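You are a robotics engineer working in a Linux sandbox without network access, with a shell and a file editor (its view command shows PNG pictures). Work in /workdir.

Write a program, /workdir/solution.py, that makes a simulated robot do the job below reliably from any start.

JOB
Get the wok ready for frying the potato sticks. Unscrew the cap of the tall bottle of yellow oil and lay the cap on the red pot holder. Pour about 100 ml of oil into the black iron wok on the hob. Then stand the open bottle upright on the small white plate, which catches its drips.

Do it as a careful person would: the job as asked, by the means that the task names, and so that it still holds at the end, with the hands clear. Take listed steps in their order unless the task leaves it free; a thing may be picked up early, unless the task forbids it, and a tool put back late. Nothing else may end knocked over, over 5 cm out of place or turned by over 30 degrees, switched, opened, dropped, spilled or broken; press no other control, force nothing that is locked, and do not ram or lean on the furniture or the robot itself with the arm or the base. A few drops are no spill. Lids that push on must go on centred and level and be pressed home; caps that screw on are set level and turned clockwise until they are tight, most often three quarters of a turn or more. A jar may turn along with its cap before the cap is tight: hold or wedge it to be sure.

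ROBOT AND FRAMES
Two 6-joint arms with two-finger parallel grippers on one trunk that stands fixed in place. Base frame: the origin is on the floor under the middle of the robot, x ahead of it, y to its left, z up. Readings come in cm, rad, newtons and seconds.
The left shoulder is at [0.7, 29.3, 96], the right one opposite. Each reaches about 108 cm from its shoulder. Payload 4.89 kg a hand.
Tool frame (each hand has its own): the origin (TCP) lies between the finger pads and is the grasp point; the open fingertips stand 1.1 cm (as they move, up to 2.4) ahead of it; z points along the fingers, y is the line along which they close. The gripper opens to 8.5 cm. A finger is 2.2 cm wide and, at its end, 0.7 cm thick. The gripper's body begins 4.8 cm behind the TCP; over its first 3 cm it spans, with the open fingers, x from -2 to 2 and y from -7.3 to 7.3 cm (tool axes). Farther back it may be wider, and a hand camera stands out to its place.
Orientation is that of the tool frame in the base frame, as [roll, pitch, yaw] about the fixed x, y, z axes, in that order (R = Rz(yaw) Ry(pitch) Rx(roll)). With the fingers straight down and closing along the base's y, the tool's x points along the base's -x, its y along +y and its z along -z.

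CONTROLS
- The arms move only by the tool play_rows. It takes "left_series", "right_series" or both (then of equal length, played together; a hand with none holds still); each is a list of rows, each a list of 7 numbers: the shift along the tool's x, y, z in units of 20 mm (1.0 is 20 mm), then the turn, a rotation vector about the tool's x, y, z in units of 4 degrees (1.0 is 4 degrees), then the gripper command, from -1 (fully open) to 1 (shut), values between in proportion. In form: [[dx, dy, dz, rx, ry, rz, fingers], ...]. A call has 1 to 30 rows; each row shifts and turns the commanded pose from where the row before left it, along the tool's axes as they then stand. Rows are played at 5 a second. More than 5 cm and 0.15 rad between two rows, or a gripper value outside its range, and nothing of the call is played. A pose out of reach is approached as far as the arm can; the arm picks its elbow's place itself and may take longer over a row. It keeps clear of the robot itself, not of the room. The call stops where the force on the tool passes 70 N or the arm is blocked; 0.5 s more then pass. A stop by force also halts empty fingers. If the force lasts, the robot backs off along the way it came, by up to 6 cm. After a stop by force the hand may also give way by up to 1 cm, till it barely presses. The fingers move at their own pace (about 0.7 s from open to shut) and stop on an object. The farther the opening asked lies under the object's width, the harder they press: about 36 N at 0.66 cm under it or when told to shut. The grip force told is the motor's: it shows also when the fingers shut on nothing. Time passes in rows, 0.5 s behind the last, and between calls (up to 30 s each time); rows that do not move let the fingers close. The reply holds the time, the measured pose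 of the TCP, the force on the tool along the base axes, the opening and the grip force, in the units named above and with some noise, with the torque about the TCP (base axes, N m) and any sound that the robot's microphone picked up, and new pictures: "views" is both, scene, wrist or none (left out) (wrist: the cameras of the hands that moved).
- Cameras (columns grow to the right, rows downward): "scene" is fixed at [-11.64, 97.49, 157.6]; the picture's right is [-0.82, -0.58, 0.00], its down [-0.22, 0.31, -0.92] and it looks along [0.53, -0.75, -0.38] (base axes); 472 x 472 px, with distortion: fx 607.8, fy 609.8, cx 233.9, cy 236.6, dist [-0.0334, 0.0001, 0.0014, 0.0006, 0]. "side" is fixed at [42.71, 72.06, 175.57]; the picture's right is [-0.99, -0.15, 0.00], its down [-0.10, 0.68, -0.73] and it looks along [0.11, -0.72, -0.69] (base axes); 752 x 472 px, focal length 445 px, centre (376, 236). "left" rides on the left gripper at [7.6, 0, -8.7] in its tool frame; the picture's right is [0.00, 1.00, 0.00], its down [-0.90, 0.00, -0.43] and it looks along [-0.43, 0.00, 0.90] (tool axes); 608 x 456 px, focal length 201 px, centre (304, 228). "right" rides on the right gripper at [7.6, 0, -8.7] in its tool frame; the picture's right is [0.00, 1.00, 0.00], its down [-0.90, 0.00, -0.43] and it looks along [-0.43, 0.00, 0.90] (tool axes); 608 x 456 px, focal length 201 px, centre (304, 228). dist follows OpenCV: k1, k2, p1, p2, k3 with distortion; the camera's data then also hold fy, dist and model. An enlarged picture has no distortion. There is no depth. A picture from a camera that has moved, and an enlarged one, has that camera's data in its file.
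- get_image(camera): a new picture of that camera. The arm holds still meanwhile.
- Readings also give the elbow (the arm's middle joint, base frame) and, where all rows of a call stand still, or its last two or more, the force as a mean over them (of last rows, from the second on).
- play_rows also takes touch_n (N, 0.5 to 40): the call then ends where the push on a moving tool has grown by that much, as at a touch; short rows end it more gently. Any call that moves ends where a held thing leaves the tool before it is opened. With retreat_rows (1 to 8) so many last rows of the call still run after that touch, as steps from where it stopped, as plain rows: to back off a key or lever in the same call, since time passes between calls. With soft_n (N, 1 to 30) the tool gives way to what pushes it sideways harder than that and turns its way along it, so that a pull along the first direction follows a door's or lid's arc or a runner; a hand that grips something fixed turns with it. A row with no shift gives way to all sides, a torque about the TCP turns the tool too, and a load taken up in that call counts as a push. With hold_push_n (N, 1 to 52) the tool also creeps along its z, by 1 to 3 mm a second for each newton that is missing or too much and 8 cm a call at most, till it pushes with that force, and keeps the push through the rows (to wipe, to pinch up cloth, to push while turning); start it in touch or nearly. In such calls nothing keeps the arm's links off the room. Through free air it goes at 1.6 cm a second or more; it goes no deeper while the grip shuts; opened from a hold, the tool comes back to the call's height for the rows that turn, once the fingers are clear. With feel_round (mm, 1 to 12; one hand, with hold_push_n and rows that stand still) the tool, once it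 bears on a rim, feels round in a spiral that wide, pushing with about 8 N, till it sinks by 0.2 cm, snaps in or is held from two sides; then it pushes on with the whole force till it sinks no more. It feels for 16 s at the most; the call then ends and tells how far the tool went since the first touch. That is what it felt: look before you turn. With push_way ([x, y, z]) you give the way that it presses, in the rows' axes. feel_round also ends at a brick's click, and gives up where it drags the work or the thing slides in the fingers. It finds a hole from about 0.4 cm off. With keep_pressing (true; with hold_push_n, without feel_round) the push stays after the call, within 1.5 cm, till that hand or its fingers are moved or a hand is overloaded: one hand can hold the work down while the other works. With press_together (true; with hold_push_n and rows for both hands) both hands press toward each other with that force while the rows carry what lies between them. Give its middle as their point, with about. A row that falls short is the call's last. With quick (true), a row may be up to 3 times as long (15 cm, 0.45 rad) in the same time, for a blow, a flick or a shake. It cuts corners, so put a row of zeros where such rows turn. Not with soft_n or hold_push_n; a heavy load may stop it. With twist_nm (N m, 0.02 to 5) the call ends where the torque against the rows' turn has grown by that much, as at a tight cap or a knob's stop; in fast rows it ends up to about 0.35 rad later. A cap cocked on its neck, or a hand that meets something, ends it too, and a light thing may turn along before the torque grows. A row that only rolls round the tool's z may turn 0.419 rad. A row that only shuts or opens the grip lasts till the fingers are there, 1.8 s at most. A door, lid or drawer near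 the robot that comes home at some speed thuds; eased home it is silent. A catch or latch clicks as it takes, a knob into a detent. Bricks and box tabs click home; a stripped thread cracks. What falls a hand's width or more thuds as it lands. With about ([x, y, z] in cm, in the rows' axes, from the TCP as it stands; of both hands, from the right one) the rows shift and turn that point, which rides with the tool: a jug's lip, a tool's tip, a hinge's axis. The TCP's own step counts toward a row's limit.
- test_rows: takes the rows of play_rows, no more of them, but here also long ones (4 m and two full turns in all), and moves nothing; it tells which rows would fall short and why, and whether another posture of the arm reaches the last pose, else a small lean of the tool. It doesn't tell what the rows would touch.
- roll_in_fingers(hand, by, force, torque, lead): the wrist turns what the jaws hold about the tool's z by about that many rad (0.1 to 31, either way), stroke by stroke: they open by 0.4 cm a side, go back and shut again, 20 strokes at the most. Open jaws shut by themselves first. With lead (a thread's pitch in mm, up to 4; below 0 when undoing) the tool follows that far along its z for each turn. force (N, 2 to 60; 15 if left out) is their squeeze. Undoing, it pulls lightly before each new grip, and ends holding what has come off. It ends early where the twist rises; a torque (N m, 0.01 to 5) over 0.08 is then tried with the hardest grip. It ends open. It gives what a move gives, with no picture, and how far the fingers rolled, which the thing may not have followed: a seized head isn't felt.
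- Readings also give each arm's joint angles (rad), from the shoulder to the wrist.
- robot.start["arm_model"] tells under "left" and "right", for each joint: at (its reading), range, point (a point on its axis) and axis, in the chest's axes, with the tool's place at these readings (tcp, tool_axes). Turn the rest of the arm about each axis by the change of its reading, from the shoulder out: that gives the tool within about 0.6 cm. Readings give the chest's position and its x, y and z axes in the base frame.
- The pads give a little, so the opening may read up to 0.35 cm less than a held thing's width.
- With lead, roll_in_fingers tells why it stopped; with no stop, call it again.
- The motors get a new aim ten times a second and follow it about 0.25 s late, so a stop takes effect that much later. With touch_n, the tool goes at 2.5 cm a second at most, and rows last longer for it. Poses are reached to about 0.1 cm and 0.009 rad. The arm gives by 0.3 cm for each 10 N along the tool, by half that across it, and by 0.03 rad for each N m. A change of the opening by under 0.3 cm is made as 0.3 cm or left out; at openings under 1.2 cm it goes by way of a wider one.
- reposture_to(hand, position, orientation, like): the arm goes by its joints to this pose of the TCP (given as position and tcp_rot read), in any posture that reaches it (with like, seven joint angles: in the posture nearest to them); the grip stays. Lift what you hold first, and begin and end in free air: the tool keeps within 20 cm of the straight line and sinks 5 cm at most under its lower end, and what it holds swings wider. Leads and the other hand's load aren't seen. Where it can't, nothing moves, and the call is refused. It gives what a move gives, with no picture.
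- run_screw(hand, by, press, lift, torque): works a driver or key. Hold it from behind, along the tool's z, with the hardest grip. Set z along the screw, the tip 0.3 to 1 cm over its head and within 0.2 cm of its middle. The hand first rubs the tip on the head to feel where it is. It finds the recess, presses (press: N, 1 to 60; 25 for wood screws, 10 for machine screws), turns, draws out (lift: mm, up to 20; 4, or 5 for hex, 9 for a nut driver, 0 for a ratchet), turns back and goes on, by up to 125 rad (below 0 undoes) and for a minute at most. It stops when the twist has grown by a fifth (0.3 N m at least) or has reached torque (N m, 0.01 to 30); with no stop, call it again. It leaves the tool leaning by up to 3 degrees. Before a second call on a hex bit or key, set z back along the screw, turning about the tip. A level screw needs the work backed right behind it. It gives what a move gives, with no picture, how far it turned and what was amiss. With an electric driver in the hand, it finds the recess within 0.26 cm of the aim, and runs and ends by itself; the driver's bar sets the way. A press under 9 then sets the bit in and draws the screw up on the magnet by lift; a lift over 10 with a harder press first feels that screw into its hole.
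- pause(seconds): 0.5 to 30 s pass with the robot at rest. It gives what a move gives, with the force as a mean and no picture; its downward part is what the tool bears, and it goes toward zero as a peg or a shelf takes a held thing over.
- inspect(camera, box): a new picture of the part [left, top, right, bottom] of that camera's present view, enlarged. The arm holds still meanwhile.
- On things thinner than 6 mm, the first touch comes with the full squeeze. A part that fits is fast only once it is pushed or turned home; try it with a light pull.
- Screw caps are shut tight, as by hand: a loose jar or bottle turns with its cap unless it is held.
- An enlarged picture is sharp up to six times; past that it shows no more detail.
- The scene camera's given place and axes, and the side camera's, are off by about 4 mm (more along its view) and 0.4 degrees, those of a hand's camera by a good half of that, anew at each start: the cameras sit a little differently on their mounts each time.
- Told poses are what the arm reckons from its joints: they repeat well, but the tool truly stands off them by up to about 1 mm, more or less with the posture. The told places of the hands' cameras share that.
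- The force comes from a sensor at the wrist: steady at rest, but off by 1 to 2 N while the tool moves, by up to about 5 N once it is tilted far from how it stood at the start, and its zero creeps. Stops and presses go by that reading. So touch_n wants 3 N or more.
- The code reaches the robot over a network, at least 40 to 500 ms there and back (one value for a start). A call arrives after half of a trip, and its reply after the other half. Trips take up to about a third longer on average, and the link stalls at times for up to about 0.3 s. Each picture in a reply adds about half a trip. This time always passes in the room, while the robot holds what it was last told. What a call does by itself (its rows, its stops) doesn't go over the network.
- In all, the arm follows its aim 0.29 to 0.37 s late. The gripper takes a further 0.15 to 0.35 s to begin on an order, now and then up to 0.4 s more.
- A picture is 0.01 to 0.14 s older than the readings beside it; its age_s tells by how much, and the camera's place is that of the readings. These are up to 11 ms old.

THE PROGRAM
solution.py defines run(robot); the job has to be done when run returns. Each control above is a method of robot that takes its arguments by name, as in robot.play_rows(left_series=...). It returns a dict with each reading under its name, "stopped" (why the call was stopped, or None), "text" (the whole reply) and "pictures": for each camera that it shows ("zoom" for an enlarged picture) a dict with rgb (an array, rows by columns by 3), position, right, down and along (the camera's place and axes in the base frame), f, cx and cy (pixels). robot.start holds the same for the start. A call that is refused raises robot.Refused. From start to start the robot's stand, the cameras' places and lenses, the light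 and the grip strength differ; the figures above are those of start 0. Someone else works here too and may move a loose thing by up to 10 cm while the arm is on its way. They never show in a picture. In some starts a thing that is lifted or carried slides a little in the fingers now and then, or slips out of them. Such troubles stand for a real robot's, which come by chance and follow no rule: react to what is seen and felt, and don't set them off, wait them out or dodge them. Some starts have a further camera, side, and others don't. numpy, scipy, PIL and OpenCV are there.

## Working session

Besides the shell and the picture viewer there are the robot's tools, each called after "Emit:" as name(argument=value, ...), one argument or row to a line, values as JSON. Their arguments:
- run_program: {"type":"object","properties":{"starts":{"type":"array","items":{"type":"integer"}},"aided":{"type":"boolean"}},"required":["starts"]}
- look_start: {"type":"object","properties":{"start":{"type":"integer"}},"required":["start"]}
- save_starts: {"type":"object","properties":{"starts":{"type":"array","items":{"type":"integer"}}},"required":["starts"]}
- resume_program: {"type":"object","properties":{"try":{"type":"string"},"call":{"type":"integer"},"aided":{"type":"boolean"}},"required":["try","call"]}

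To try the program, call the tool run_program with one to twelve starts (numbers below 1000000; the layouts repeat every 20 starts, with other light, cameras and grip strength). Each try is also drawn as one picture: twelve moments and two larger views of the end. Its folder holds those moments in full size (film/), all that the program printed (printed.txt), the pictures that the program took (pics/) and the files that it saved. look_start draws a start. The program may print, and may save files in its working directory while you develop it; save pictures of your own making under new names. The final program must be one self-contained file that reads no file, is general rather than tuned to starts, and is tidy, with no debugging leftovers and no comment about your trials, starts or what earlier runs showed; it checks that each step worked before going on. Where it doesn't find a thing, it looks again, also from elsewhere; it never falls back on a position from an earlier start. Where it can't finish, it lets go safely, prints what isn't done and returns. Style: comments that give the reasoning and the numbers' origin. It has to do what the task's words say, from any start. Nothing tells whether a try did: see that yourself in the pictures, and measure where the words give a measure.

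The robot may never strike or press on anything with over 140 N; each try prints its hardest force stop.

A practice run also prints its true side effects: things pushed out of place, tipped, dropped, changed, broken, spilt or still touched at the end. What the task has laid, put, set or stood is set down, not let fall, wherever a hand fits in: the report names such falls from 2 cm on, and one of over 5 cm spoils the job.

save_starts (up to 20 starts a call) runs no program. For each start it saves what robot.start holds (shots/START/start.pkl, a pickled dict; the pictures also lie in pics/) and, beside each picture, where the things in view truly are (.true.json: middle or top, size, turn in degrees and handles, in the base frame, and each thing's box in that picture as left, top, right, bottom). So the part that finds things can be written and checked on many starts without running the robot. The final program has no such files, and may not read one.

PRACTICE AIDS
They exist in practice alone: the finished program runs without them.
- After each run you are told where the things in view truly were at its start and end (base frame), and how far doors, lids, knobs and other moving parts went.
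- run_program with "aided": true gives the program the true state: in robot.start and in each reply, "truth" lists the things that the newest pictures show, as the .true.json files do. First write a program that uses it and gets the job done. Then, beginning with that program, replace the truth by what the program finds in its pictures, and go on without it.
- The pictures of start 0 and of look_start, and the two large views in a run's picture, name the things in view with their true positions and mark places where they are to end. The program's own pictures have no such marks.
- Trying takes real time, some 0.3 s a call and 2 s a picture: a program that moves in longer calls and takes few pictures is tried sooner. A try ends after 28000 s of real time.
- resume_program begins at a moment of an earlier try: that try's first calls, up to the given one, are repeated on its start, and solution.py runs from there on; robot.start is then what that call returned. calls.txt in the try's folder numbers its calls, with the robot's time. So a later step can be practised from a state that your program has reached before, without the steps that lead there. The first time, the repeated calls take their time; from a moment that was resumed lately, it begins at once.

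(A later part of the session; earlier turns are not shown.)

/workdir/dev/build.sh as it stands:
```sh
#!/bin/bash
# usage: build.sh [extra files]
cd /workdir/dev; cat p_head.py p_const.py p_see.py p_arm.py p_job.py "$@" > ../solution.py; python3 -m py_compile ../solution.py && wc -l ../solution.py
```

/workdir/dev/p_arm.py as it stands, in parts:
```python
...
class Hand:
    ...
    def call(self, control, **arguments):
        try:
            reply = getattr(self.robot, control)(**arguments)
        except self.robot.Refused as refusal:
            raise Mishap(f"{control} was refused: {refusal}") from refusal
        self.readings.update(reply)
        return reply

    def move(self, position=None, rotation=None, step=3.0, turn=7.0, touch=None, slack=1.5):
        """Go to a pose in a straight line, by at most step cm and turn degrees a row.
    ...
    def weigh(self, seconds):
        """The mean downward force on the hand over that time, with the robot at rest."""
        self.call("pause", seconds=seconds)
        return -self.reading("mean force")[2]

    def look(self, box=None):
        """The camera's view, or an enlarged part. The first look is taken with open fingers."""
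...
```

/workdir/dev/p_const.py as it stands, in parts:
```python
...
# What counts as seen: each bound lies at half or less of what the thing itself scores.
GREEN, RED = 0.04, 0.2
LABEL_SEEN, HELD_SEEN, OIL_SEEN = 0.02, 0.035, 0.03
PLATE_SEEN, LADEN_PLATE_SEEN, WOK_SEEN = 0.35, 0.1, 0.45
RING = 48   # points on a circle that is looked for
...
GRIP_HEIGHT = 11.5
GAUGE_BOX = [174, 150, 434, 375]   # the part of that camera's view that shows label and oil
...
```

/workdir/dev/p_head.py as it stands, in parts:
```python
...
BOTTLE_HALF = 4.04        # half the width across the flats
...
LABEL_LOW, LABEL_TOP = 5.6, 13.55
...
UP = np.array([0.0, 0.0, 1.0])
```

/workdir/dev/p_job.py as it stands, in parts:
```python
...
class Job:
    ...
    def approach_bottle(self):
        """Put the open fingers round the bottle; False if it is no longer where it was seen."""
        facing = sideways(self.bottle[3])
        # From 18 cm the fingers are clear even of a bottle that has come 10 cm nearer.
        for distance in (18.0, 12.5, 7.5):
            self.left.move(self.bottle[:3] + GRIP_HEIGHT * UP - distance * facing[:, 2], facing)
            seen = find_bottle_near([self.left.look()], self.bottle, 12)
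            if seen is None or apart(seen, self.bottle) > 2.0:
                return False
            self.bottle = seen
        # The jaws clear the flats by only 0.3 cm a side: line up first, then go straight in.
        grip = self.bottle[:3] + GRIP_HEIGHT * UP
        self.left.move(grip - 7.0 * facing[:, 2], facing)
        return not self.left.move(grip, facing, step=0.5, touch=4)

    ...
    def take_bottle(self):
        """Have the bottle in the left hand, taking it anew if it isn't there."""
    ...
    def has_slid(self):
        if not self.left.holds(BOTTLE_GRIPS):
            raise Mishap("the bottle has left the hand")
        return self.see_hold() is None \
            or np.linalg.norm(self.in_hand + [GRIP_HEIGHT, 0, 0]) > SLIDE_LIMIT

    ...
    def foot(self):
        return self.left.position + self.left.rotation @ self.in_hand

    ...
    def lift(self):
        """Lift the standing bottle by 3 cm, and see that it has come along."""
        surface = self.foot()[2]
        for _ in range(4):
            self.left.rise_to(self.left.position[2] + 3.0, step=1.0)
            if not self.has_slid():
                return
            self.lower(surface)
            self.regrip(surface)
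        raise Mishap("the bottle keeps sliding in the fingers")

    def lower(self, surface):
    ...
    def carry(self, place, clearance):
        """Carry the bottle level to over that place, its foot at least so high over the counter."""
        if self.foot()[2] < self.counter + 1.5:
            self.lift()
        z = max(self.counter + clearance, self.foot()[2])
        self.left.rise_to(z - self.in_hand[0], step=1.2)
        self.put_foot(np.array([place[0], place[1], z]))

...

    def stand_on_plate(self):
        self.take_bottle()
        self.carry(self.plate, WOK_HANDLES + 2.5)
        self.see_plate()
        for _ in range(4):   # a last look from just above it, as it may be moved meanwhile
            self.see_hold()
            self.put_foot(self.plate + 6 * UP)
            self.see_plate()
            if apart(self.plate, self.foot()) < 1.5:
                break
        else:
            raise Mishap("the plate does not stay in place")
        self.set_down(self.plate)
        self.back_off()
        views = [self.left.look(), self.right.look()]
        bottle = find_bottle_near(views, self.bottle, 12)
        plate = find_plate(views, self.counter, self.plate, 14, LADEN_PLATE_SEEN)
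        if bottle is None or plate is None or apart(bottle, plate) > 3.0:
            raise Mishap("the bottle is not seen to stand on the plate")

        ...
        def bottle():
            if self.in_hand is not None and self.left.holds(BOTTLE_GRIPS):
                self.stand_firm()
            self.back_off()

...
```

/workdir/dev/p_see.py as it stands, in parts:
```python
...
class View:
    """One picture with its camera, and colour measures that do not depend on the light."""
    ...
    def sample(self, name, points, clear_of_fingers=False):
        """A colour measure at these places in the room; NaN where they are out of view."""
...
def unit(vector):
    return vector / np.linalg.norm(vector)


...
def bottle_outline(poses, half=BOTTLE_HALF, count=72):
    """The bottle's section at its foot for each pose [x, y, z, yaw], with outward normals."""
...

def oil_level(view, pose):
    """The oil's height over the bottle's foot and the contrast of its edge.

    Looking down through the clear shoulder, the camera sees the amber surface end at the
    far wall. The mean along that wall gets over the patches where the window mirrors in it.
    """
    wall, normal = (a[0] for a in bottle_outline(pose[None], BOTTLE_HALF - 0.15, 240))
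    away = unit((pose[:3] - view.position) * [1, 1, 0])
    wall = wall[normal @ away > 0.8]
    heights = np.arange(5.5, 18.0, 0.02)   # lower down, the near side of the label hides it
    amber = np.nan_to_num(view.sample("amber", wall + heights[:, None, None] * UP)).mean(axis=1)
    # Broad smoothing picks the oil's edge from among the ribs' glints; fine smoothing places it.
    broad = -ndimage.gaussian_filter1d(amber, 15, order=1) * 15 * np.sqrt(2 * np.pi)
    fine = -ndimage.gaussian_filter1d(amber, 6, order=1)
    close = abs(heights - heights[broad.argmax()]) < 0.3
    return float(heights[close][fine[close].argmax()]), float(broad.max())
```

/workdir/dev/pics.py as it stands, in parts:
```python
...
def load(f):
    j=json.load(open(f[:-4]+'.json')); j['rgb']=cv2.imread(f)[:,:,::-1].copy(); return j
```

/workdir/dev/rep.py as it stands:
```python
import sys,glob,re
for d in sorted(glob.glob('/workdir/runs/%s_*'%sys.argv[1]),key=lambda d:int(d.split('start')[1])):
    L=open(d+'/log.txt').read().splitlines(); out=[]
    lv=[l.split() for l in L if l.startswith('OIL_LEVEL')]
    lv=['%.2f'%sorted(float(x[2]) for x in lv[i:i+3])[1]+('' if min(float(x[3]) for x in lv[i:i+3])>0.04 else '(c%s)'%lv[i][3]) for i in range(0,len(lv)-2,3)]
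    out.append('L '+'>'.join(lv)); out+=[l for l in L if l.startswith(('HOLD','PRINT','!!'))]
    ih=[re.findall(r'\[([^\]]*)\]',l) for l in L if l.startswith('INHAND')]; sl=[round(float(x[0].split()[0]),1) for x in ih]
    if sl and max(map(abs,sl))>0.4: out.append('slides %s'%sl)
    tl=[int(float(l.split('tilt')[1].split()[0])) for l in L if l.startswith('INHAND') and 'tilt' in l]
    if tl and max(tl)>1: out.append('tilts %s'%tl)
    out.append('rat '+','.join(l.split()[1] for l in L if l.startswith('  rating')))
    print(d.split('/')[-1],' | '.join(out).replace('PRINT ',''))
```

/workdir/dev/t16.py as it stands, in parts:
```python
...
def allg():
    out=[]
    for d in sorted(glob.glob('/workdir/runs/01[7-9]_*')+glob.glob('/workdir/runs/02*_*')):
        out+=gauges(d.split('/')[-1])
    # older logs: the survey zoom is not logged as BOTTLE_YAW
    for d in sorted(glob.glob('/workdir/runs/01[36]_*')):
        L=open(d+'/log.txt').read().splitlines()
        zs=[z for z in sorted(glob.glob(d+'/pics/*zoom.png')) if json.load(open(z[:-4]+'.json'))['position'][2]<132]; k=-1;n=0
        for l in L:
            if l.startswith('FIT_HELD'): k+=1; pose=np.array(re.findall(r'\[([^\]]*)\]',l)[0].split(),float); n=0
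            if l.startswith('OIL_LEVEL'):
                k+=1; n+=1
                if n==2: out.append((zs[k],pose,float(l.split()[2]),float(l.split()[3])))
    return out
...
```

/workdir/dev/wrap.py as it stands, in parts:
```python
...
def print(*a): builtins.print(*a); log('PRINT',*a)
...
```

View /workdir/dev/v.png

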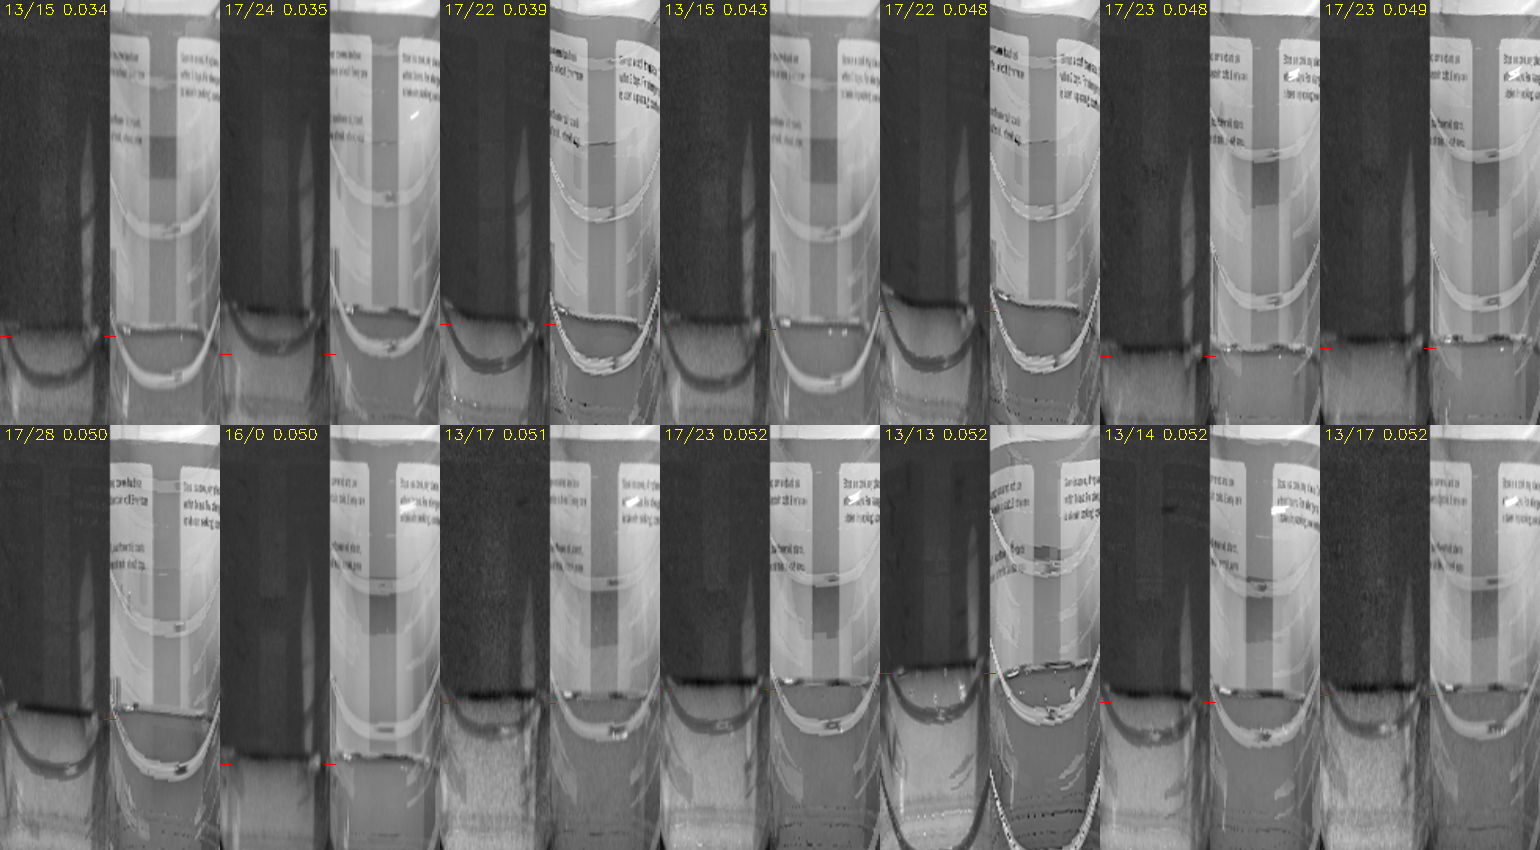

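```bash
cd /workdir/dev; cat > t17.py <<'EOF'
from t16 import *
G=allg(); R=[]
for z,pose,lv,c in G:
    v=View(load(z))
    wall, normal = (a[0] for a in bottle_outline(pose[None], BOTTLE_HALF - 0.15, 240))
    away = unit((pose[:3] - v.position) * [1, 1, 0]); wall = wall[normal @ away > 0.8]
    H = np.arange(5.5, 18.0, 0.02)
    a = np.nan_to_num(v.sample("amber", wall + H[:, None, None] * UP)).mean(axis=1)
    s=ndimage.gaussian_filter1d(a,4)
    r=[lv,H[s.argmin()]]+[H[np.cumsum(a-t).argmax()] for t in (0.01,0.02,0.03)]
    e=r[3]; R.append(r+[np.median(a[(H>e+0.4)&(H<13.3)]),s[(H>e+0.4)&(H<13.3)].max(),s[H>13.3].max(),a[(H<e-0.1)&(H>e-1.2)].mean(),s[(H<e-0.1)&(H>e-1.2)].min(),s.min()])
R=np.array(R); np.set_printoptions(precision=3)
print('cols: old, argmin, cum.01, cum.02, cum.03 | base, max above, max over label, oil mean, oil min, meniscus')
D=R[:,1:5]-R[:,:1]
print('median diff',np.median(D,0),'sd',1.48*np.median(abs(D-np.median(D,0)),0))
for g,d,r in zip(G,D,R):
    if abs(d-np.median(D,0)).max()>0.12: print(g[0].split('/')[-3],r)
print('min',R[:,5:].min(0)); print('max',R[:,5:].max(0))
EOF
python3 t17.py
```

```text
cols: old, argmin, cum.01, cum.02, cum.03 | base, max above, max over label, oil mean, oil min, meniscus
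median diff [ 8.44  0.04  0.02 -0.02] sd [1.554 0.03  0.03  0.03 ]
017_start20 [11.66  11.84  11.68  11.66  11.64   0.005  0.006  0.007  0.084  0.059 -0.015]
017_start20 [ 9.58  17.54   9.66   9.62   9.58   0.006  0.011  0.007  0.08   0.045 -0.013]
017_start21 [11.36  11.54  11.38  11.36  11.34   0.004  0.006  0.006  0.072  0.05  -0.022]
017_start21 [ 9.32  17.38   9.34   9.32   9.3    0.005  0.013  0.006  0.074  0.044 -0.015]
017_start22 [ 9.58  17.88   9.6    9.58   9.56   0.006  0.013  0.007  0.071  0.045 -0.016]
017_start22 [ 7.78  17.78  10.86   7.8    7.76   0.01   0.015  0.006  0.053  0.041 -0.013]
017_start22 [ 7.52  17.76  10.82   7.54   7.48   0.011  0.016  0.007  0.051  0.037 -0.014]
017_start23 [ 8.72  17.3    8.74   8.72   8.7    0.005  0.013  0.005  0.063  0.045 -0.012]
017_start23 [ 7.04  17.36   9.9    7.08   7.     0.007  0.014  0.006  0.061  0.034 -0.012]
017_start23 [ 6.88  17.36   9.98   6.9    6.82   0.008  0.014  0.005  0.058  0.033 -0.012]
017_start24 [ 9.46  17.42   9.5    9.46   9.44   0.006  0.013  0.004  0.072  0.044 -0.014]
017_start24 [ 6.92  17.58  11.08   7.62   7.52   0.011  0.015  0.004  0.049  0.03  -0.016]
017_start25 [ 9.48  17.26   9.52   9.5    9.48   0.006  0.008  0.006  0.079  0.046 -0.012]
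017_start25 [ 7.68  17.26   7.8    7.72   7.66   0.006  0.012  0.006  0.071  0.039 -0.011]
017_start25 [ 7.52  17.26   7.6    7.56   7.5    0.006  0.012  0.007  0.067  0.038 -0.012]
017_start26 [ 9.7   17.48   9.74   9.7    9.68   0.005  0.011  0.005  0.076  0.046 -0.013]
017_start26 [ 7.74  17.48  10.52   7.78   7.7    0.008  0.013  0.006  0.065  0.035 -0.014]
017_start27 [10.82  10.98  10.82  10.8   10.78   0.004  0.005  0.005  0.076  0.041 -0.017]
017_start27 [ 8.7   17.46   8.74   8.72   8.7    0.006  0.015  0.006  0.058  0.043 -0.016]
017_start28 [10.08  17.8   10.12  10.08  10.04   0.006  0.011  0.006  0.076  0.04  -0.016]
017_start28 [ 8.12  17.74  10.84   8.16   8.12   0.009  0.015  0.006  0.057  0.041 -0.015]
017_start29 [11.76  11.96  11.78  11.76  11.72   0.003  0.005  0.005  0.065  0.046 -0.017]
017_start29 [ 9.72  17.44   9.76   9.74   9.7    0.005  0.009  0.004  0.074  0.043 -0.013]
017_start30 [11.4   11.58  11.42  11.4   11.38   0.006  0.008  0.008  0.073  0.052 -0.017]
017_start30 [ 9.34  17.4    9.4    9.38   9.34   0.006  0.011  0.008  0.086  0.047 -0.016]
017_start31 [10.86  17.18  10.88  10.86  10.84   0.005  0.007  0.007  0.085  0.058 -0.013]
017_start31 [ 8.84  17.46  11.08   8.86   8.82   0.007  0.015  0.005  0.068  0.04  -0.016]
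013_start13 [10.84  11.02  10.88  10.86  10.84   0.003  0.008  0.004  0.082  0.051 -0.008]
013_start13 [ 9.04  17.98   9.1    9.06   9.04   0.007  0.012  0.004  0.064  0.042 -0.002]
013_start13 [ 8.86  17.98   8.9    8.88   8.86   0.006  0.011  0.005  0.078  0.044 -0.012]
013_start14 [10.34  17.48  10.38  10.38  10.34   0.006  0.007  0.007  0.08   0.053 -0.013]
013_start14 [ 8.46  17.46   9.9    8.5    8.46   0.007  0.014  0.007  0.066  0.045 -0.013]
013_start15 [ 9.18  17.98  10.62   9.22   9.18   0.006  0.013  0.006  0.071  0.044 -0.013]
013_start15 [ 7.42  17.88  10.5    7.48   7.42   0.009  0.015  0.007  0.05   0.036 -0.011]
013_start15 [ 7.28  17.86  10.52   7.34   7.26   0.01   0.015  0.006  0.047  0.033 -0.011]
013_start16 [11.68  11.88  11.7   11.68  11.66   0.002  0.005  0.005  0.074  0.05  -0.02 ]
013_start16 [ 9.92  17.44   9.96   9.94   9.92   0.004  0.01   0.005  0.073  0.045 -0.015]
013_start16 [ 9.7   17.36   9.74   9.72   9.68   0.004  0.01   0.005  0.07   0.042 -0.017]
013_start17 [10.4   10.56  10.42  10.4   10.4    0.005  0.008  0.006  0.077  0.053 -0.013]
013_start17 [ 8.76  17.6    8.8    8.78   8.76   0.007  0.014  0.006  0.067  0.05  -0.012]
013_start17 [ 8.68  17.64  10.32   8.68   8.66   0.007  0.015  0.006  0.067  0.05  -0.013]
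013_start17 [ 8.6   17.42  10.12   8.62   8.6    0.007  0.014  0.006  0.066  0.046 -0.013]
013_start17 [ 8.44  17.42  10.26   8.46   8.42   0.008  0.015  0.006  0.067  0.042 -0.013]
013_start18 [10.9   11.06  10.92  10.9   10.88   0.005  0.006  0.005  0.08   0.048 -0.015]
013_start18 [ 8.84  17.46  10.58   8.88   8.86   0.008  0.015  0.005  0.067  0.048 -0.014]
013_start19 [11.34  11.52  11.36  11.34  11.32   0.005  0.008  0.008  0.072  0.047 -0.017]
013_start19 [ 9.3   17.34   9.34   9.32   9.3    0.006  0.011  0.007  0.078  0.045 -0.014]
013_start8 [ 9.22  17.98   9.3    9.26   9.22   0.004  0.009  0.005  0.078  0.047 -0.013]
013_start8 [ 7.42  17.42   7.48   7.44   7.4    0.005  0.011  0.005  0.068  0.042 -0.012]
013_start8 [ 7.34  17.5    7.42   7.38   7.34   0.006  0.011  0.006  0.066  0.039 -0.012]
016_start0 [ 9.16  17.4    9.2    9.18   9.14   0.005  0.011  0.005  0.07   0.046 -0.013]
016_start0 [ 7.22  17.44   9.86   7.26   7.2    0.007  0.013  0.006  0.062  0.036 -0.012]
016_start1 [10.06  17.46  10.08  10.06  10.04   0.005  0.007  0.005  0.08   0.052 -0.013]
016_start1 [ 8.04  17.4    9.96   8.02   7.96   0.006  0.014  0.005  0.063  0.03  -0.012]
016_start3 [10.68  17.38  10.74  10.7   10.68   0.004  0.006  0.005  0.082  0.053 -0.013]
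016_start3 [ 8.64  17.38   8.68   8.66   8.64   0.006  0.014  0.005  0.061  0.045 -0.013]
016_start4 [ 9.98  17.36  10.02  10.     9.98   0.005  0.007  0.007  0.081  0.051 -0.013]
016_start4 [ 7.8   17.98   9.9    7.84   7.8    0.007  0.012  0.007  0.072  0.043 -0.013]
016_start6 [11.42  11.6   11.44  11.42  11.4    0.005  0.006  0.006  0.075  0.058 -0.015]
016_start6 [ 9.58  17.4    9.64   9.6    9.58   0.005  0.011  0.006  0.08   0.048 -0.012]
min [ 0.002  0.005  0.004  0.047  0.03  -0.022]
max [ 0.011  0.016  0.008  0.086  0.059 -0.002]
```

```bash
cd /workdir; python3 - <<'EOF'
def sub(fn, a, b):
    s=open(fn).read(); assert s.count(a)==1,(fn,a,s.count(a)); open(fn,'w').write(s.replace(a,b))
C,S,A,J='dev/p_const.py','dev/p_see.py','dev/p_arm.py','dev/p_job.py'
s=open(S).read()
a=s.index("def oil_level(")
s=s[:a]+'''def oil_level(view, pose):
    """The oil's height over the bottle's foot, or None where it is too low to be seen.

    Looking down through the clear shoulder, the camera sees the amber surface end at the
    far wall. The level is the height that has the most amber below it and the least above,
    which the glints of the ribs in front of it do not shift.
    """
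    wall, normal = (a[0] for a in bottle_outline(pose[None], BOTTLE_HALF - 0.15, 240))
    away = unit((pose[:3] - view.position) * [1, 1, 0])
    wall = wall[normal @ away > 0.8]
    heights = np.arange(LABEL_LOW, 18.0, 0.02)   # lower down, the label's near side hides it
    amber = np.nan_to_num(view.sample("amber", wall + heights[:, None, None] * UP)).mean(axis=1)
    level = float(heights[np.cumsum(amber - AMBER).argmax()])
    return level if level > LABEL_LOW + 0.6 else None
'''
open(S,'w').write(s)
sub(C,"GREEN, RED = 0.04, 0.2\nLABEL_SEEN, HELD_SEEN, OIL_SEEN = 0.02, 0.035, 0.03\n","GREEN, RED, AMBER = 0.04, 0.2, 0.025\nLABEL_SEEN, HELD_SEEN = 0.02, 0.035\n")
sub(J,'''            if not self.has_slid():
                self.left.weigh(2.0)   # the oil swings for a while after a move
                views = [self.left.look(GAUGE_BOX) for _ in range(3)]
                level, contrast = np.median([oil_level(v, self.bottle) for v in views], axis=0)
                return level if contrast > OIL_SEEN else None
''','''            self.left.call("pause", seconds=2.5)   # the oil swings for a while after a move
            if not self.has_slid():
                return oil_level(self.left.look(GAUGE_BOX), self.bottle)
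''')
s=open('dev/rep.py').read()
a=s.index("    lv=['%.2f'"); b=s.index("    out.append('L '")
s=s[:a]+"    lv=[x[2][:5] for x in lv]\n"+s[b:]
open('dev/rep.py','w').write(s)
s=open('dev/t15.py').read()
open('dev/t15b.py','w').write(s.replace("if n==2: out.append((zs[k],pose,float(l.split()[2]),float(l.split()[3])))","if n==1: out.append((zs[k],pose,float(l.split()[2].replace('None','5')),0))"))
EOF
dev/build.sh wrap.py; cd dev; python3 - <<'EOF'
from t16 import *
import glob
G=allg(); d=np.array([oil_level(View(load(z)),p)-lv for z,p,lv,c in G]); print(np.sort(d)[[0,1,2,len(d)//2,-3,-2,-1]])
EOF
grep -h "^OIL_LEVEL" /workdir/runs/01[012]_*/log.txt | awk '$3<7.2' | head; ls /workdir/runs | grep -E "^01[012]"
```

```text
1092 ../solution.py
[-0.04 -0.02 -0.02  0.    0.04  0.04  0.66]
OIL_LEVEL 50 (9.060000000000006, 0.07982298821736236) err  cpu 0.0
OIL_LEVEL 70 (7.320000000000004, 0.06936570598041435) err  cpu 0.0
OIL_LEVEL 51 (10.840000000000007, 0.0795421036441229) err  cpu 0.0
OIL_LEVEL 55 (10.900000000000007, 0.07657498487070027) err  cpu 0.0
OIL_LEVEL 59 (4.480000000000001, 0.08412246447486875) err  cpu 0.0
OIL_LEVEL 63 (5.540000000000003, 0.07824148574329848) err  cpu 0.0
OIL_LEVEL 67 (10.840000000000007, 0.07706382487765126) err  cpu 0.0
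OIL_LEVEL 283 (10.840000000000007, 0.0720321998219596) err  cpu 0.0
OIL_LEVEL 287 (10.780000000000006, 0.06523345315833257) err  cpu 0.0
OIL_LEVEL 304 (9.780000000000006, 0.05463648033716327) err  cpu 0.0
010_start0
011_start0
012_start11
012_start3
012_start6
012_start8
```

```bash
cd /workdir; for d in runs/017_*; do ls $d/pics/000_side.png >/dev/null 2>&1 && echo -n "S" || echo -n "-"; done; echo; python3 - <<'EOF'
def sub(fn, a, b):
    s=open(fn).read(); assert s.count(a)==1,(fn,a,s.count(a)); open(fn,'w').write(s.replace(a,b))
C,S,A,J='dev/p_const.py','dev/p_see.py','dev/p_arm.py','dev/p_job.py'
sub(J,'''            self.left.move(self.bottle[:3] + GRIP_HEIGHT * UP - distance * facing[:, 2], facing)
''','''            place = self.bottle[:3] + GRIP_HEIGHT * UP - distance * facing[:, 2]
            self.left.move(place, facing, slack=distance / 3)
''')
sub(J,'''over the counter."""
        if self.foot()''','''over the counter."""
        self.take_bottle()
        if self.foot()''')
sub(J,'''    def stand_on_plate(self):
        self.take_bottle()
''','''    def stand_on_plate(self):
''')
EOF
dev/build.sh; python3 -m pyflakes solution.py 2>&1 | head; awk 'length>100{print FILENAME": "FNR": "length}' solution.py; dev/build.sh wrap.py
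```

```text
SSSSSSSSSSSS
1044 ../solution.py
python3.13: No module named pyflakes
solution.py: 233: 103
solution.py: 250: 101
solution.py: 658: 103
1093 ../solution.py
```

Emit:
run_program(
  starts=[132,233,334,435,536,637,738,839,940,1041,1142,1243],
)

```text
start 132: the program ran to its end; ended at 200 s after 105 calls; force stops 0; side effects: none; picture: runs/018_start132/film.png
truly, at the start (base frame, cm): sunflower oil bottle middle [65.0, 7.0, 103.6], turned -90.0 degrees; iron wok middle [84.0, -23.5, 100.0], turned 38.0 degrees; side plate middle [61.0, 27.0, 91.0], turned -90.0 degrees; lid middle [65.0, 7.0, 116.7], turned -90.0 degrees
truly, at the end (base frame, cm): sunflower oil bottle middle [60.8, 26.8, 104.3], turned -73.0 degrees; iron wok middle [84.0, -23.5, 100.0], turned 38.0 degrees; side plate middle [61.0, 27.0, 91.0], turned -90.0 degrees; lid middle [55.5, -21.1, 91.9], turned 90.0 degrees; pot holder middle [56.0, -20.0, 90.6], turned 0.0 degrees; potato stick middle [79.0, 17.5, 93.3], turned 58.0 degrees; potato stick middle [81.1, 14.5, 92.9], turned -2.0 degrees; potato stick middle [80.6, 12.7, 92.2], turned -17.0 degrees; potato stick middle [81.9, 16.7, 92.3], turned -23.0 degrees; potato stick middle [81.9, 15.8, 92.0], turned -21.0 degrees; potato stick middle [81.3, 13.6, 91.9], turned -15.0 degrees; scalloped glass bowl middle [82.0, 15.5, 92.6], turned -90.0 degrees; potato stick middle [82.6, 18.2, 92.0], turned -22.0 degrees; potato stick middle [81.7, 11.5, 92.5], turned -5.0 degrees
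truly, parts that move: top drawer slides from 0 (shut) to 475 (open) mm: 0 at the start, 0 to 0 on the way, 0 at the end; right lid clamp turns from 0 (shut) to 115 (open) degrees: -0 at the start, -0 to -0 on the way, -0 at the end
Done: about 103 ml poured.

start 233: the program ran to its end; ended at 154 s after 86 calls; force stops 0; side effects: none; picture: runs/018_start233/film.png
truly, at the start (base frame, cm): sunflower oil bottle middle [65.0, 7.0, 103.6], turned -90.0 degrees; iron wok middle [84.0, -23.5, 100.0], turned 38.0 degrees; side plate middle [61.0, 27.0, 91.0], turned -90.0 degrees; lid middle [65.0, 7.0, 116.7], turned -90.0 degrees
truly, at the end (base frame, cm): sunflower oil bottle middle [60.8, 27.5, 104.3], turned -73.0 degrees; iron wok middle [84.0, -23.5, 100.0], turned 38.0 degrees; side plate middle [61.0, 27.0, 91.0], turned -90.0 degrees; lid middle [55.7, -21.3, 91.9], turned 89.0 degrees; pot holder middle [56.0, -20.0, 90.6], turned 0.0 degrees; potato stick middle [79.0, 17.5, 93.3], turned 58.0 degrees; potato stick middle [81.1, 14.5, 92.9], turned -2.0 degrees; potato stick middle [80.6, 12.7, 92.2], turned -17.0 degrees; potato stick middle [81.9, 16.7, 92.3], turned -23.0 degrees; potato stick middle [81.9, 15.8, 92.0], turned -20.0 degrees; scalloped glass bowl middle [82.0, 15.5, 92.6], turned -90.0 degrees; potato stick middle [81.3, 13.7, 91.9], turned -15.0 degrees; potato stick middle [82.6, 18.2, 92.0], turned -22.0 degrees; potato stick middle [81.7, 11.5, 92.5], turned -5.0 degrees; potato stick middle [82.5, 14.5, 92.1], turned -19.0 degrees
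truly, parts that move: top drawer slides from 0 (shut) to 475 (open) mm: 0 at the start, 0 to 0 on the way, 0 at the end; right lid clamp turns from 0 (shut) to 115 (open) degrees: -0 at the start, -0 to -0 on the way, -0 at the end
Done: about 95 ml poured.

start 334: the program ran to its end; ended at 213 s after 103 calls; force stops 0; side effects: none; picture: runs/018_start334/film.png
truly, at the start (base frame, cm): sunflower oil bottle middle [65.0, 7.0, 103.6], turned -90.0 degrees; iron wok middle [84.0, -23.5, 100.0], turned 38.0 degrees; side plate middle [61.0, 27.0, 91.0], turned -90.0 degrees; lid middle [65.0, 7.0, 116.7], turned -90.0 degrees
truly, at the end (base frame, cm): sunflower oil bottle middle [60.7, 27.0, 104.3], turned -73.0 degrees; iron wok middle [84.0, -23.5, 100.0], turned 38.0 degrees; side plate middle [61.0, 27.0, 91.0], turned -90.0 degrees; lid middle [55.6, -21.1, 91.9], turned 90.0 degrees; pot holder middle [56.0, -20.0, 90.6], turned 0.0 degrees; potato stick middle [79.0, 17.5, 93.3], turned 58.0 degrees; potato stick middle [81.1, 14.5, 92.9], turned -2.0 degrees; potato stick middle [80.6, 12.7, 92.2], turned -17.0 degrees; potato stick middle [81.9, 16.7, 92.3], turned -23.0 degrees; potato stick middle [81.9, 15.8, 92.0], turned -21.0 degrees
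truly, parts that move: top drawer slides from 0 (shut) to 475 (open) mm: 0 at the start, 0 to 0 on the way, 0 at the end; right lid clamp turns from 0 (shut) to 115 (open) degrees: -0 at the start, -0 to -0 on the way, -0 at the end
Done: about 98 ml poured.

start 435: the program ran to its end; ended at 159 s after 87 calls; force stops 0; side effects: none; picture: runs/018_start435/film.png
truly, at the start (base frame, cm): sunflower oil bottle middle [65.0, 7.0, 103.6], turned -90.0 degrees; iron wok middle [84.0, -23.5, 100.0], turned 38.0 degrees; side plate middle [61.0, 27.0, 91.0], turned -90.0 degrees; lid middle [65.0, 7.0, 116.7], turned -90.0 degrees
truly, at the end (base frame, cm): sunflower oil bottle middle [60.5, 26.9, 104.3], turned -75.0 degrees; iron wok middle [84.0, -23.5, 100.0], turned 38.0 degrees; side plate middle [61.0, 27.0, 91.0], turned -90.0 degrees; lid middle [55.7, -21.1, 91.9], turned 88.0 degrees; pot holder middle [56.0, -20.0, 90.6], turned 0.0 degrees; potato stick middle [79.0, 17.5, 93.3], turned 58.0 degrees; potato stick middle [81.1, 14.5, 92.9], turned -2.0 degrees; potato stick middle [80.6, 12.7, 92.2], turned -17.0 degrees; potato stick middle [81.9, 16.7, 92.3], turned -23.0 degrees; potato stick middle [81.9, 15.8, 92.0], turned -20.0 degrees
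truly, parts that move: top drawer slides from 0 (shut) to 475 (open) mm: 0 at the start, 0 to 0 on the way, 0 at the end; right lid clamp turns from 0 (shut) to 115 (open) degrees: -0 at the start, -0 to -0 on the way, -0 at the end
Done: about 101 ml poured.

start 536: the program ran to its end; ended at 160 s after 86 calls; force stops 0; side effects: none; picture: runs/018_start536/film.png
truly, at the start (base frame, cm): sunflower oil bottle middle [65.0, 7.0, 103.6], turned -90.0 degrees; iron wok middle [84.0, -23.5, 100.0], turned 38.0 degrees; side plate middle [61.0, 27.0, 91.0], turned -90.0 degrees; lid middle [65.0, 7.0, 116.7], turned -90.0 degrees
truly, at the end (base frame, cm): sunflower oil bottle middle [60.8, 27.2, 104.3], turned -77.0 degrees; iron wok middle [84.0, -23.5, 100.0], turned 38.0 degrees; side plate middle [61.0, 27.0, 91.0], turned -90.0 degrees; lid middle [55.2, -21.1, 91.9], turned 89.0 degrees; pot holder middle [56.0, -20.0, 90.6], turned 0.0 degrees; potato stick middle [79.0, 17.5, 93.3], turned 58.0 degrees; potato stick middle [81.1, 14.5, 92.9], turned -2.0 degrees; potato stick middle [80.6, 12.7, 92.2], turned -17.0 degrees; potato stick middle [81.9, 16.7, 92.3], turned -23.0 degrees; potato stick middle [81.9, 15.8, 92.0], turned -20.0 degrees
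truly, parts that move: top drawer slides from 0 (shut) to 475 (open) mm: 0 at the start, 0 to 0 on the way, 0 at the end; right lid clamp turns from 0 (shut) to 115 (open) degrees: -0 at the start, -0 to -0 on the way, -0 at the end
Done: about 104 ml poured.

start 637: the program ran to its end; ended at 248 s after 124 calls; force stops 0; side effects: none; picture: runs/018_start637/film.png
truly, at the start (base frame, cm): sunflower oil bottle middle [65.0, 7.0, 103.6], turned -90.0 degrees; iron wok middle [84.0, -23.5, 100.0], turned 38.0 degrees; side plate middle [61.0, 27.0, 91.0], turned -90.0 degrees; lid middle [65.0, 7.0, 116.7], turned -90.0 degrees; pot holder middle [56.0, -20.0, 90.6], turned 0.0 degrees
truly, at the end (base frame, cm): sunflower oil bottle middle [60.8, 27.0, 104.3], turned -77.0 degrees; iron wok middle [84.0, -23.5, 100.0], turned 38.0 degrees; side plate middle [61.0, 27.0, 91.0], turned -90.0 degrees; lid middle [53.6, -21.0, 91.9], turned 99.0 degrees; pot holder middle [56.0, -20.0, 90.6], turned 0.0 degrees; potato stick middle [79.0, 17.5, 93.3], turned 58.0 degrees; potato stick middle [81.1, 14.5, 92.9], turned -2.0 degrees; potato stick middle [80.6, 12.7, 92.2], turned -17.0 degrees; potato stick middle [81.9, 16.7, 92.3], turned -23.0 degrees
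truly, parts that move: top drawer slides from 0 (shut) to 475 (open) mm: 0 at the start, 0 to 0 on the way, 0 at the end; right lid clamp turns from 0 (shut) to 115 (open) degrees: -0 at the start, -0 to -0 on the way, -0 at the end
While laying the cap on the pot holder: stopped in row 15 (right hand): the held thing left the tool; the commanded pose is now the measured one.
Done: about 102 ml poured.

start 738: the program ran to its end; ended at 294 s after 153 calls; force stops 0; side effects: none; picture: runs/018_start738/film.png
truly, at the start (base frame, cm): sunflower oil bottle middle [65.0, 7.0, 103.6], turned -90.0 degrees; iron wok middle [84.0, -23.5, 100.0], turned 38.0 degrees; side plate middle [61.0, 27.0, 91.0], turned -90.0 degrees; lid middle [65.0, 7.0, 116.7], turned -90.0 degrees
truly, at the end (base frame, cm): sunflower oil bottle middle [61.0, 27.1, 104.3], turned -78.0 degrees; iron wok middle [84.0, -23.5, 100.0], turned 38.0 degrees; side plate middle [61.0, 27.0, 91.0], turned -90.0 degrees; lid middle [55.2, -21.3, 91.9], turned 170.0 degrees; pot holder middle [56.0, -20.0, 90.6], turned 0.0 degrees; potato stick middle [79.0, 17.5, 93.3], turned 58.0 degrees; potato stick middle [81.1, 14.5, 92.9], turned -2.0 degrees; potato stick middle [80.6, 12.7, 92.2], turned -17.0 degrees; potato stick middle [81.9, 16.7, 92.3], turned -23.0 degrees; potato stick middle [81.9, 15.8, 92.0], turned -21.0 degrees; potato stick middle [81.3, 13.6, 91.9], turned -15.0 degrees; scalloped glass bowl middle [82.0, 15.5, 92.6], turned -90.0 degrees; potato stick middle [82.6, 18.2, 92.0], turned -22.0 degrees; potato stick middle [81.7, 11.5, 92.5], turned -5.0 degrees
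truly, parts that move: top drawer slides from 0 (shut) to 475 (open) mm: 0 at the start, 0 to 0 on the way, 0 at the end; right lid clamp turns from 0 (shut) to 115 (open) degrees: -0 at the start, -0 to -0 on the way, -0 at the end
While laying the cap on the pot holder: stopped in row 7 (right hand): the held thing left the tool; the commanded pose is now the measured one.
Done: about 120 ml poured.

start 839: the program ran to its end; ended at 284 s after 122 calls; force stops 0; side effects: none; picture: runs/018_start839/film.png
truly, at the start (base frame, cm): sunflower oil bottle middle [65.0, 7.0, 103.6], turned -90.0 degrees; iron wok middle [84.0, -23.5, 100.0], turned 38.0 degrees; side plate middle [61.0, 27.0, 91.0], turned -90.0 degrees; lid middle [65.0, 7.0, 116.7], turned -90.0 degrees
truly, at the end (base frame, cm): sunflower oil bottle middle [61.6, 27.1, 104.3], turned -78.0 degrees; iron wok middle [84.0, -23.5, 100.0], turned 38.0 degrees; side plate middle [61.0, 27.0, 91.0], turned -90.0 degrees; lid middle [55.0, -21.3, 91.9], turned 79.0 degrees; pot holder middle [56.0, -20.0, 90.6], turned 0.0 degrees; potato stick middle [79.0, 17.5, 93.3], turned 58.0 degrees; potato stick middle [81.1, 14.5, 92.9], turned -2.0 degrees; potato stick middle [80.6, 12.7, 92.2], turned -17.0 degrees; potato stick middle [81.9, 16.7, 92.3], turned -23.0 degrees
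truly, parts that move: top drawer slides from 0 (shut) to 475 (open) mm: 0 at the start, 0 to 0 on the way, 0 at the end; right lid clamp turns from 0 (shut) to 115 (open) degrees: -0 at the start, -0 to -0 on the way, -0 at the end
While laying the cap on the pot holder: stopped in row 5 (right hand): the held thing left the tool; the commanded pose is now the measured one.
Done: about 104 ml poured.

start 940: the program ran to its end; ended at 170 s after 83 calls; force stops 0; side effects: none; picture: runs/018_start940/film.png
truly, at the start (base frame, cm): sunflower oil bottle middle [60.0, 7.0, 103.6], turned -90.0 degrees; iron wok middle [79.0, -23.5, 100.0], turned 38.0 degrees; side plate middle [56.0, 27.0, 91.0], turned -90.0 degrees; lid middle [60.0, 7.0, 116.7], turned -90.0 degrees; pot holder middle [51.0, -20.0, 90.6], turned 0.0 degrees
truly, at the end (base frame, cm): sunflower oil bottle middle [55.7, 27.1, 104.3], turned -73.0 degrees; iron wok middle [79.0, -23.5, 100.0], turned 38.0 degrees; side plate middle [56.0, 27.0, 91.0], turned -90.0 degrees; lid middle [50.9, -21.2, 91.9], turned 90.0 degrees; pot holder middle [51.0, -20.0, 90.6], turned 0.0 degrees; potato stick middle [74.0, 17.5, 93.3], turned 58.0 degrees; potato stick middle [76.1, 14.5, 92.9], turned -2.0 degrees; potato stick middle [75.6, 12.7, 92.2], turned -17.0 degrees; potato stick middle [76.9, 16.7, 92.3], turned -23.0 degrees; potato stick middle [76.9, 15.8, 92.0], turned -20.0 degrees; potato stick middle [76.3, 13.7, 91.9], turned -15.0 degrees; scalloped glass bowl middle [77.0, 15.5, 92.6], turned -90.0 degrees; potato stick middle [77.6, 18.2, 92.0], turned -22.0 degrees
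truly, parts that move: top drawer slides from 0 (shut) to 475 (open) mm: 0 at the start, 0 to 0 on the way, 0 at the end; right lid clamp turns from 0 (shut) to 115 (open) degrees: -0 at the start, -0 to -0 on the way, -0 at the end
Done: about 99 ml poured.

start 1041: the program ran to its end; ended at 181 s after 93 calls; force stops 0; side effects: none; picture: runs/018_start1041/film.png
truly, at the start (base frame, cm): sunflower oil bottle middle [65.0, 2.0, 103.6], turned -90.0 degrees; iron wok middle [84.0, -28.5, 100.0], turned 38.0 degrees; side plate middle [61.0, 22.0, 91.0], turned -90.0 degrees; lid middle [65.0, 2.0, 116.7], turned -90.0 degrees
truly, at the end (base frame, cm): sunflower oil bottle middle [60.9, 22.2, 104.3], turned -78.0 degrees; iron wok middle [84.0, -28.5, 100.0], turned 38.0 degrees; side plate middle [61.0, 22.0, 91.0], turned -90.0 degrees; lid middle [55.6, -26.2, 91.9], turned 90.0 degrees; pot holder middle [56.0, -25.0, 90.6], turned 0.0 degrees; potato stick middle [79.0, 12.5, 93.3], turned 58.0 degrees; potato stick middle [81.1, 9.5, 92.9], turned -2.0 degrees; potato stick middle [81.9, 11.7, 92.3], turned -23.0 degrees; potato stick middle [80.6, 7.7, 92.2], turned -17.0 degrees
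truly, parts that move: top drawer slides from 0 (shut) to 475 (open) mm: 0 at the start, 0 to 0 on the way, 0 at the end; right lid clamp turns from 0 (shut) to 115 (open) degrees: -0 at the start, -0 to -0 on the way, -0 at the end; front lid clamp turns from 0 (shut) to 115 (open) degrees: -0 at the start, -0 to -0 on the way, -0 at the end
Done: about 106 ml poured.

start 1142: the program ran to its end; ended at 155 s after 85 calls; force stops 0; side effects: none; picture: runs/018_start1142/film.png
truly, at the start (base frame, cm): sunflower oil bottle middle [65.0, 7.0, 103.6], turned -90.0 degrees; iron wok middle [84.0, -23.5, 100.0], turned 38.0 degrees; side plate middle [61.0, 27.0, 91.0], turned -90.0 degrees; lid middle [65.0, 7.0, 116.7], turned -90.0 degrees
truly, at the end (base frame, cm): sunflower oil bottle middle [60.9, 26.9, 104.3], turned -74.0 degrees; iron wok middle [84.0, -23.5, 100.0], turned 38.0 degrees; side plate middle [61.0, 27.0, 91.0], turned -90.0 degrees; lid middle [55.5, -21.3, 91.9], turned 89.0 degrees; pot holder middle [56.0, -20.0, 90.6], turned 0.0 degrees; potato stick middle [79.0, 17.5, 93.3], turned 58.0 degrees; potato stick middle [78.6, 13.0, 91.2], turned -56.0 degrees; potato stick middle [81.1, 14.5, 92.9], turned -2.0 degrees; potato stick middle [80.6, 12.7, 92.2], turned -17.0 degrees; potato stick middle [81.9, 16.7, 92.3], turned -23.0 degrees; potato stick middle [81.9, 15.8, 92.0], turned -21.0 degrees
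truly, parts that move: top drawer slides from 0 (shut) to 475 (open) mm: 0 at the start, 0 to 0 on the way, 0 at the end; right lid clamp turns from 0 (shut) to 115 (open) degrees: -0 at the start, -0 to -0 on the way, -0 at the end
Done: about 98 ml poured.

start 1243: the program ran to its end; ended at 166 s after 86 calls; force stops 0; side effects: none; picture: runs/018_start1243/film.png
truly, at the start (base frame, cm): sunflower oil bottle middle [60.0, 7.0, 103.6], turned -90.0 degrees; iron wok middle [79.0, -23.5, 100.0], turned 38.0 degrees; side plate middle [56.0, 27.0, 91.0], turned -90.0 degrees; lid middle [60.0, 7.0, 116.7], turned -90.0 degrees; pot holder middle [51.0, -20.0, 90.6], turned 0.0 degrees
truly, at the end (base frame, cm): sunflower oil bottle middle [55.7, 27.2, 104.3], turned -77.0 degrees; iron wok middle [79.0, -23.5, 100.0], turned 38.0 degrees; side plate middle [56.0, 27.0, 91.0], turned -90.0 degrees; lid middle [50.3, -21.1, 91.9], turned 83.0 degrees; pot holder middle [51.0, -20.0, 90.6], turned 0.0 degrees; potato stick middle [74.0, 17.5, 93.3], turned 58.0 degrees; potato stick middle [76.1, 14.5, 92.9], turned -2.0 degrees; potato stick middle [75.6, 12.7, 92.2], turned -17.0 degrees; potato stick middle [76.9, 16.7, 92.3], turned -23.0 degrees; potato stick middle [76.9, 15.8, 92.0], turned -21.0 degrees
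truly, parts that move: top drawer slides from 0 (shut) to 475 (open) mm: 0 at the start, 0 to 0 on the way, 0 at the end; right lid clamp turns from 0 (shut) to 115 (open) degrees: -0 at the start, -0 to -0 on the way, -0 at the end; front lid clamp turns from 0 (shut) to 115 (open) degrees: -0 at the start, -0 to -0 on the way, -0 at the end
Done: about 103 ml poured.
```

```bash
cd /workdir; python3 dev/rep.py 018 | sed 's/| rat.*//; s/While laying[^|]*|/SLIP |/' | cut -c1-260; grep -A34 "^TIP" runs/018_start738/log.txt | grep -v -E "FIT_HELD|FIND|rating|right" | cut -c1-90 | awk '/pause/{printf "%s ",$4; next}{print}' | head -30; for s in 637 738 839; do grep -B2 -A14 "held thing left the tool; the commanded pose is now the measured one\.$" runs/018_start$s/log.txt | grep -E "held thing|FIND_CAP" | cut -c1-70 | grep -v PRINT | head -2; done
```

```text
018_start132 L 8.919>7.179>6.879 | HOLD 91.89 7.7 7.3 | HOLD 91.2 17.4 17.0 | Done: about 103 ml poured. 
018_start233 L 9.679>7.799 | HOLD 90.8 10.5 10.4 | Done: about 95 ml poured. 
018_start334 L 10.43>8.739>8.499 | HOLD 90.11 8.6 8.4 | HOLD 89.6 16.3 16.4 | Done: about 98 ml poured. 
018_start435 L 10.07>8.079 | HOLD 90.29 11.6 11.7 | Done: about 101 ml poured. 
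018_start536 L 9.659>7.599 | HOLD 90.92 9.3 9.7 | Done: about 104 ml poured. | slides [-0.0, -0.1, -0.1, -0.1, -0.1, -0.1, -0.1, -0.5, -0.5, -0.5] 
018_start637 L 11.23>9.439>9.219 | SLIP | HOLD 89.08 10.3 10.0 | HOLD 88.8 5.7 6.3 | Done: about 102 ml poured. | slides [-0.1, -0.1, -0.1, -0.1, -0.1, -0.7, -0.9, -0.9, -0.9, -0.9, -0.9] 
018_start738 L 9.119>7.539>7.299>6.739 | SLIP | HOLD 91.49 9.7 9.9 | HOLD 91.78 4.5 5.0 | HOLD 91.43 6.6 6.3 | Done: about 120 ml poured. | slides [-0.0, -0.1, -0.1, -0.1, -0.0, -0.1, -0.5, -0.8, -1.1, -1.4, -1.6, -1.6, 0.2, -0.0, -0.1, -0.1, -0.1, -0.1, -0.0]
018_start839 L 9.219>7.779>7.159 | SLIP | HOLD 91.49 8.4 9.0 | HOLD 91.78 5.7 6.2 | Done: about 104 ml poured. | slides [-0.1, -0.1, -0.1, -0.1, -0.1, -0.1, -0.7, -0.9, -1.9, -1.9, -1.9] 
018_start940 L 11.77>9.819 | HOLD 88.68 8.0 7.6 | Done: about 99 ml poured. 
018_start1041 L 9.079>7.279>6.979 | HOLD 91.89 6.3 5.9 | HOLD 91.32 3.9 3.6 | Done: about 106 ml poured. 
018_start1142 L 11.67>9.739 | HOLD 88.68 9.2 9.4 | Done: about 98 ml poured. | slides [-0.6, -0.6, -0.6, -0.6, -0.5, -0.6, -0.6, -0.6, -0.6, -0.6] 
018_start1243 L 11.53>9.499 | HOLD 88.68 11.3 11.0 | Done: about 103 ml poured. | slides [-0.1, -0.2, -0.1, -0.1, -0.1, -0.3, -0.3, -0.6, -0.7, -0.6] 
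TIP 9.12 100.0
  78 play_rows left 171.8 [ 81.77  -5.03 114.65] F [ 2.   0.  -2.5] j -86 w 7.52 43.9 
  79 play_rows left 173.2 [ 81.78  -5.1  114.68] F [ 2.4 -0.1 -2.9] j -91 w 7.52 43.3 
-2.7 -2.57 -2.42 -2.31 -2.25 -2.16 -2.11 -2.06 HOLD 91.49 9.7 9.9
  88 play_rows left 187.4 [ 79.4   -2.82 119.27] F [ 2.6 -0.4 -2.3] j 0 w 7.52 43.1 
  89 play_rows left 188.6 [ 79.58  -2.95 119.2 ] F [ 2.1  0.  -1.6] j 0 w 7.52 42.5 
-1.63 INHAND [-0.46  0.23 -0.33] True
OIL_LEVEL 92 7.539999999999958 err 
TIP 7.14 20.2
  95 play_rows left 198.9 [ 81.97  -5.38 114.9 ] F [ 2.   0.  -1.4] j -85 w 7.52 42.9 
  96 play_rows left 200.2 [ 81.91  -5.46 114.93] F [ 1.8  0.1 -1.6] j -92 w 7.52 43.3 
-1.49 -1.44 -1.4 -1.38 HOLD 91.78 4.5 5.0
  101 play_rows left 209.5 [ 79.53  -2.9  119.16] F [ 2.6 -0.5 -1.9] j 0 w 7.52 42.4 
  102 play_rows left 210.6 [ 80.25  -3.16 119.65] F [ 2.1 -0.3 -1.2] j 0 w 7.52 41.9 
-1.22 INHAND [-0.78  0.03 -0.48] True
OIL_LEVEL 105 7.299999999999963 err 
TIP 6.8 8.1
  108 play_rows left 220.9 [ 81.78  -5.47 114.62] F [ 2.4 -0.2 -0.9] j -85 w 7.52 42.8 
  109 play_rows left 222.2 [ 81.7   -5.56 114.7 ] F [ 2.6  0.1 -1.2] j -91 w 7.52 43.0 
-1.39 -1.37 -1.39 -1.4 -1.4 HOLD 91.43 6.6 6.3
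  115 play_rows left 232.8 [ 80.21  -3.09 119.69] F [ 2.3 -0.1 -1.7] j 0 w 7.52 42.0 
  116 play_rows left 233.9 [ 80.2   -3.48 119.93] F [ 2.2  0.1 -1.9] j 0 w 7.52 41.3 
-1.84 INHAND [-1.14  0.15 -0.48] True
  119 play_rows left 240.6 [ 60.47   3.01 119.98] F [ 2.9 -0.3 -1.7] j 0 w 7.52 42.6 
INHAND [-1.35  0.05  0.06] True
  121 play_rows left 243.7 [ 59.9    2.84 105.8 ] F [ 2.2  0.  -1. ] j 0 w 7.52 42.3 
  122 play_rows left 247.0 [ 59.94   2.85 102.85] F [ 2.6  0.  -0.7] j 0 w 7.52 42.1 {'sto
INHAND [-1.61  0.05  0.6 ] True
INHAND [-1.61 -0.    0.61] True
  125 play_rows left 249.7 [ 59.94   2.85 102.89] F [ 1.9 -0.1  2.3] j 0 w 8.53 0.0 
  35 play_rows right 90.5 [ 58.09 -20.88 109.47] F [-0.6 -0.3  0.1] j 
FIND_CAP 48 [ 56.55 -21.62  92.01] err 
  34 play_rows right 87.4 [ 56.9  -21.04 116.77] F [ 0.   1.  -0.3] j 
FIND_CAP 47 [ 56.46 -21.43  91.83] err 
  36 play_rows right 104.1 [ 55.32 -21.13  95.63] F [0.9 0.4 0.2] j 8 
FIND_CAP 49 [ 56.54 -21.23  91.52] err 
```

```bash
cd /workdir; python3 dev/t15b.py 018_start738; python3 -c "
import cv2; i=cv2.imread('/workdir/dev/v.png'); cv2.imwrite('/workdir/dev/v.png',cv2.resize(i,None,fx=0.8,fy=0.8,interpolation=cv2.INTER_AREA))"
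```

```text
(no output)
```

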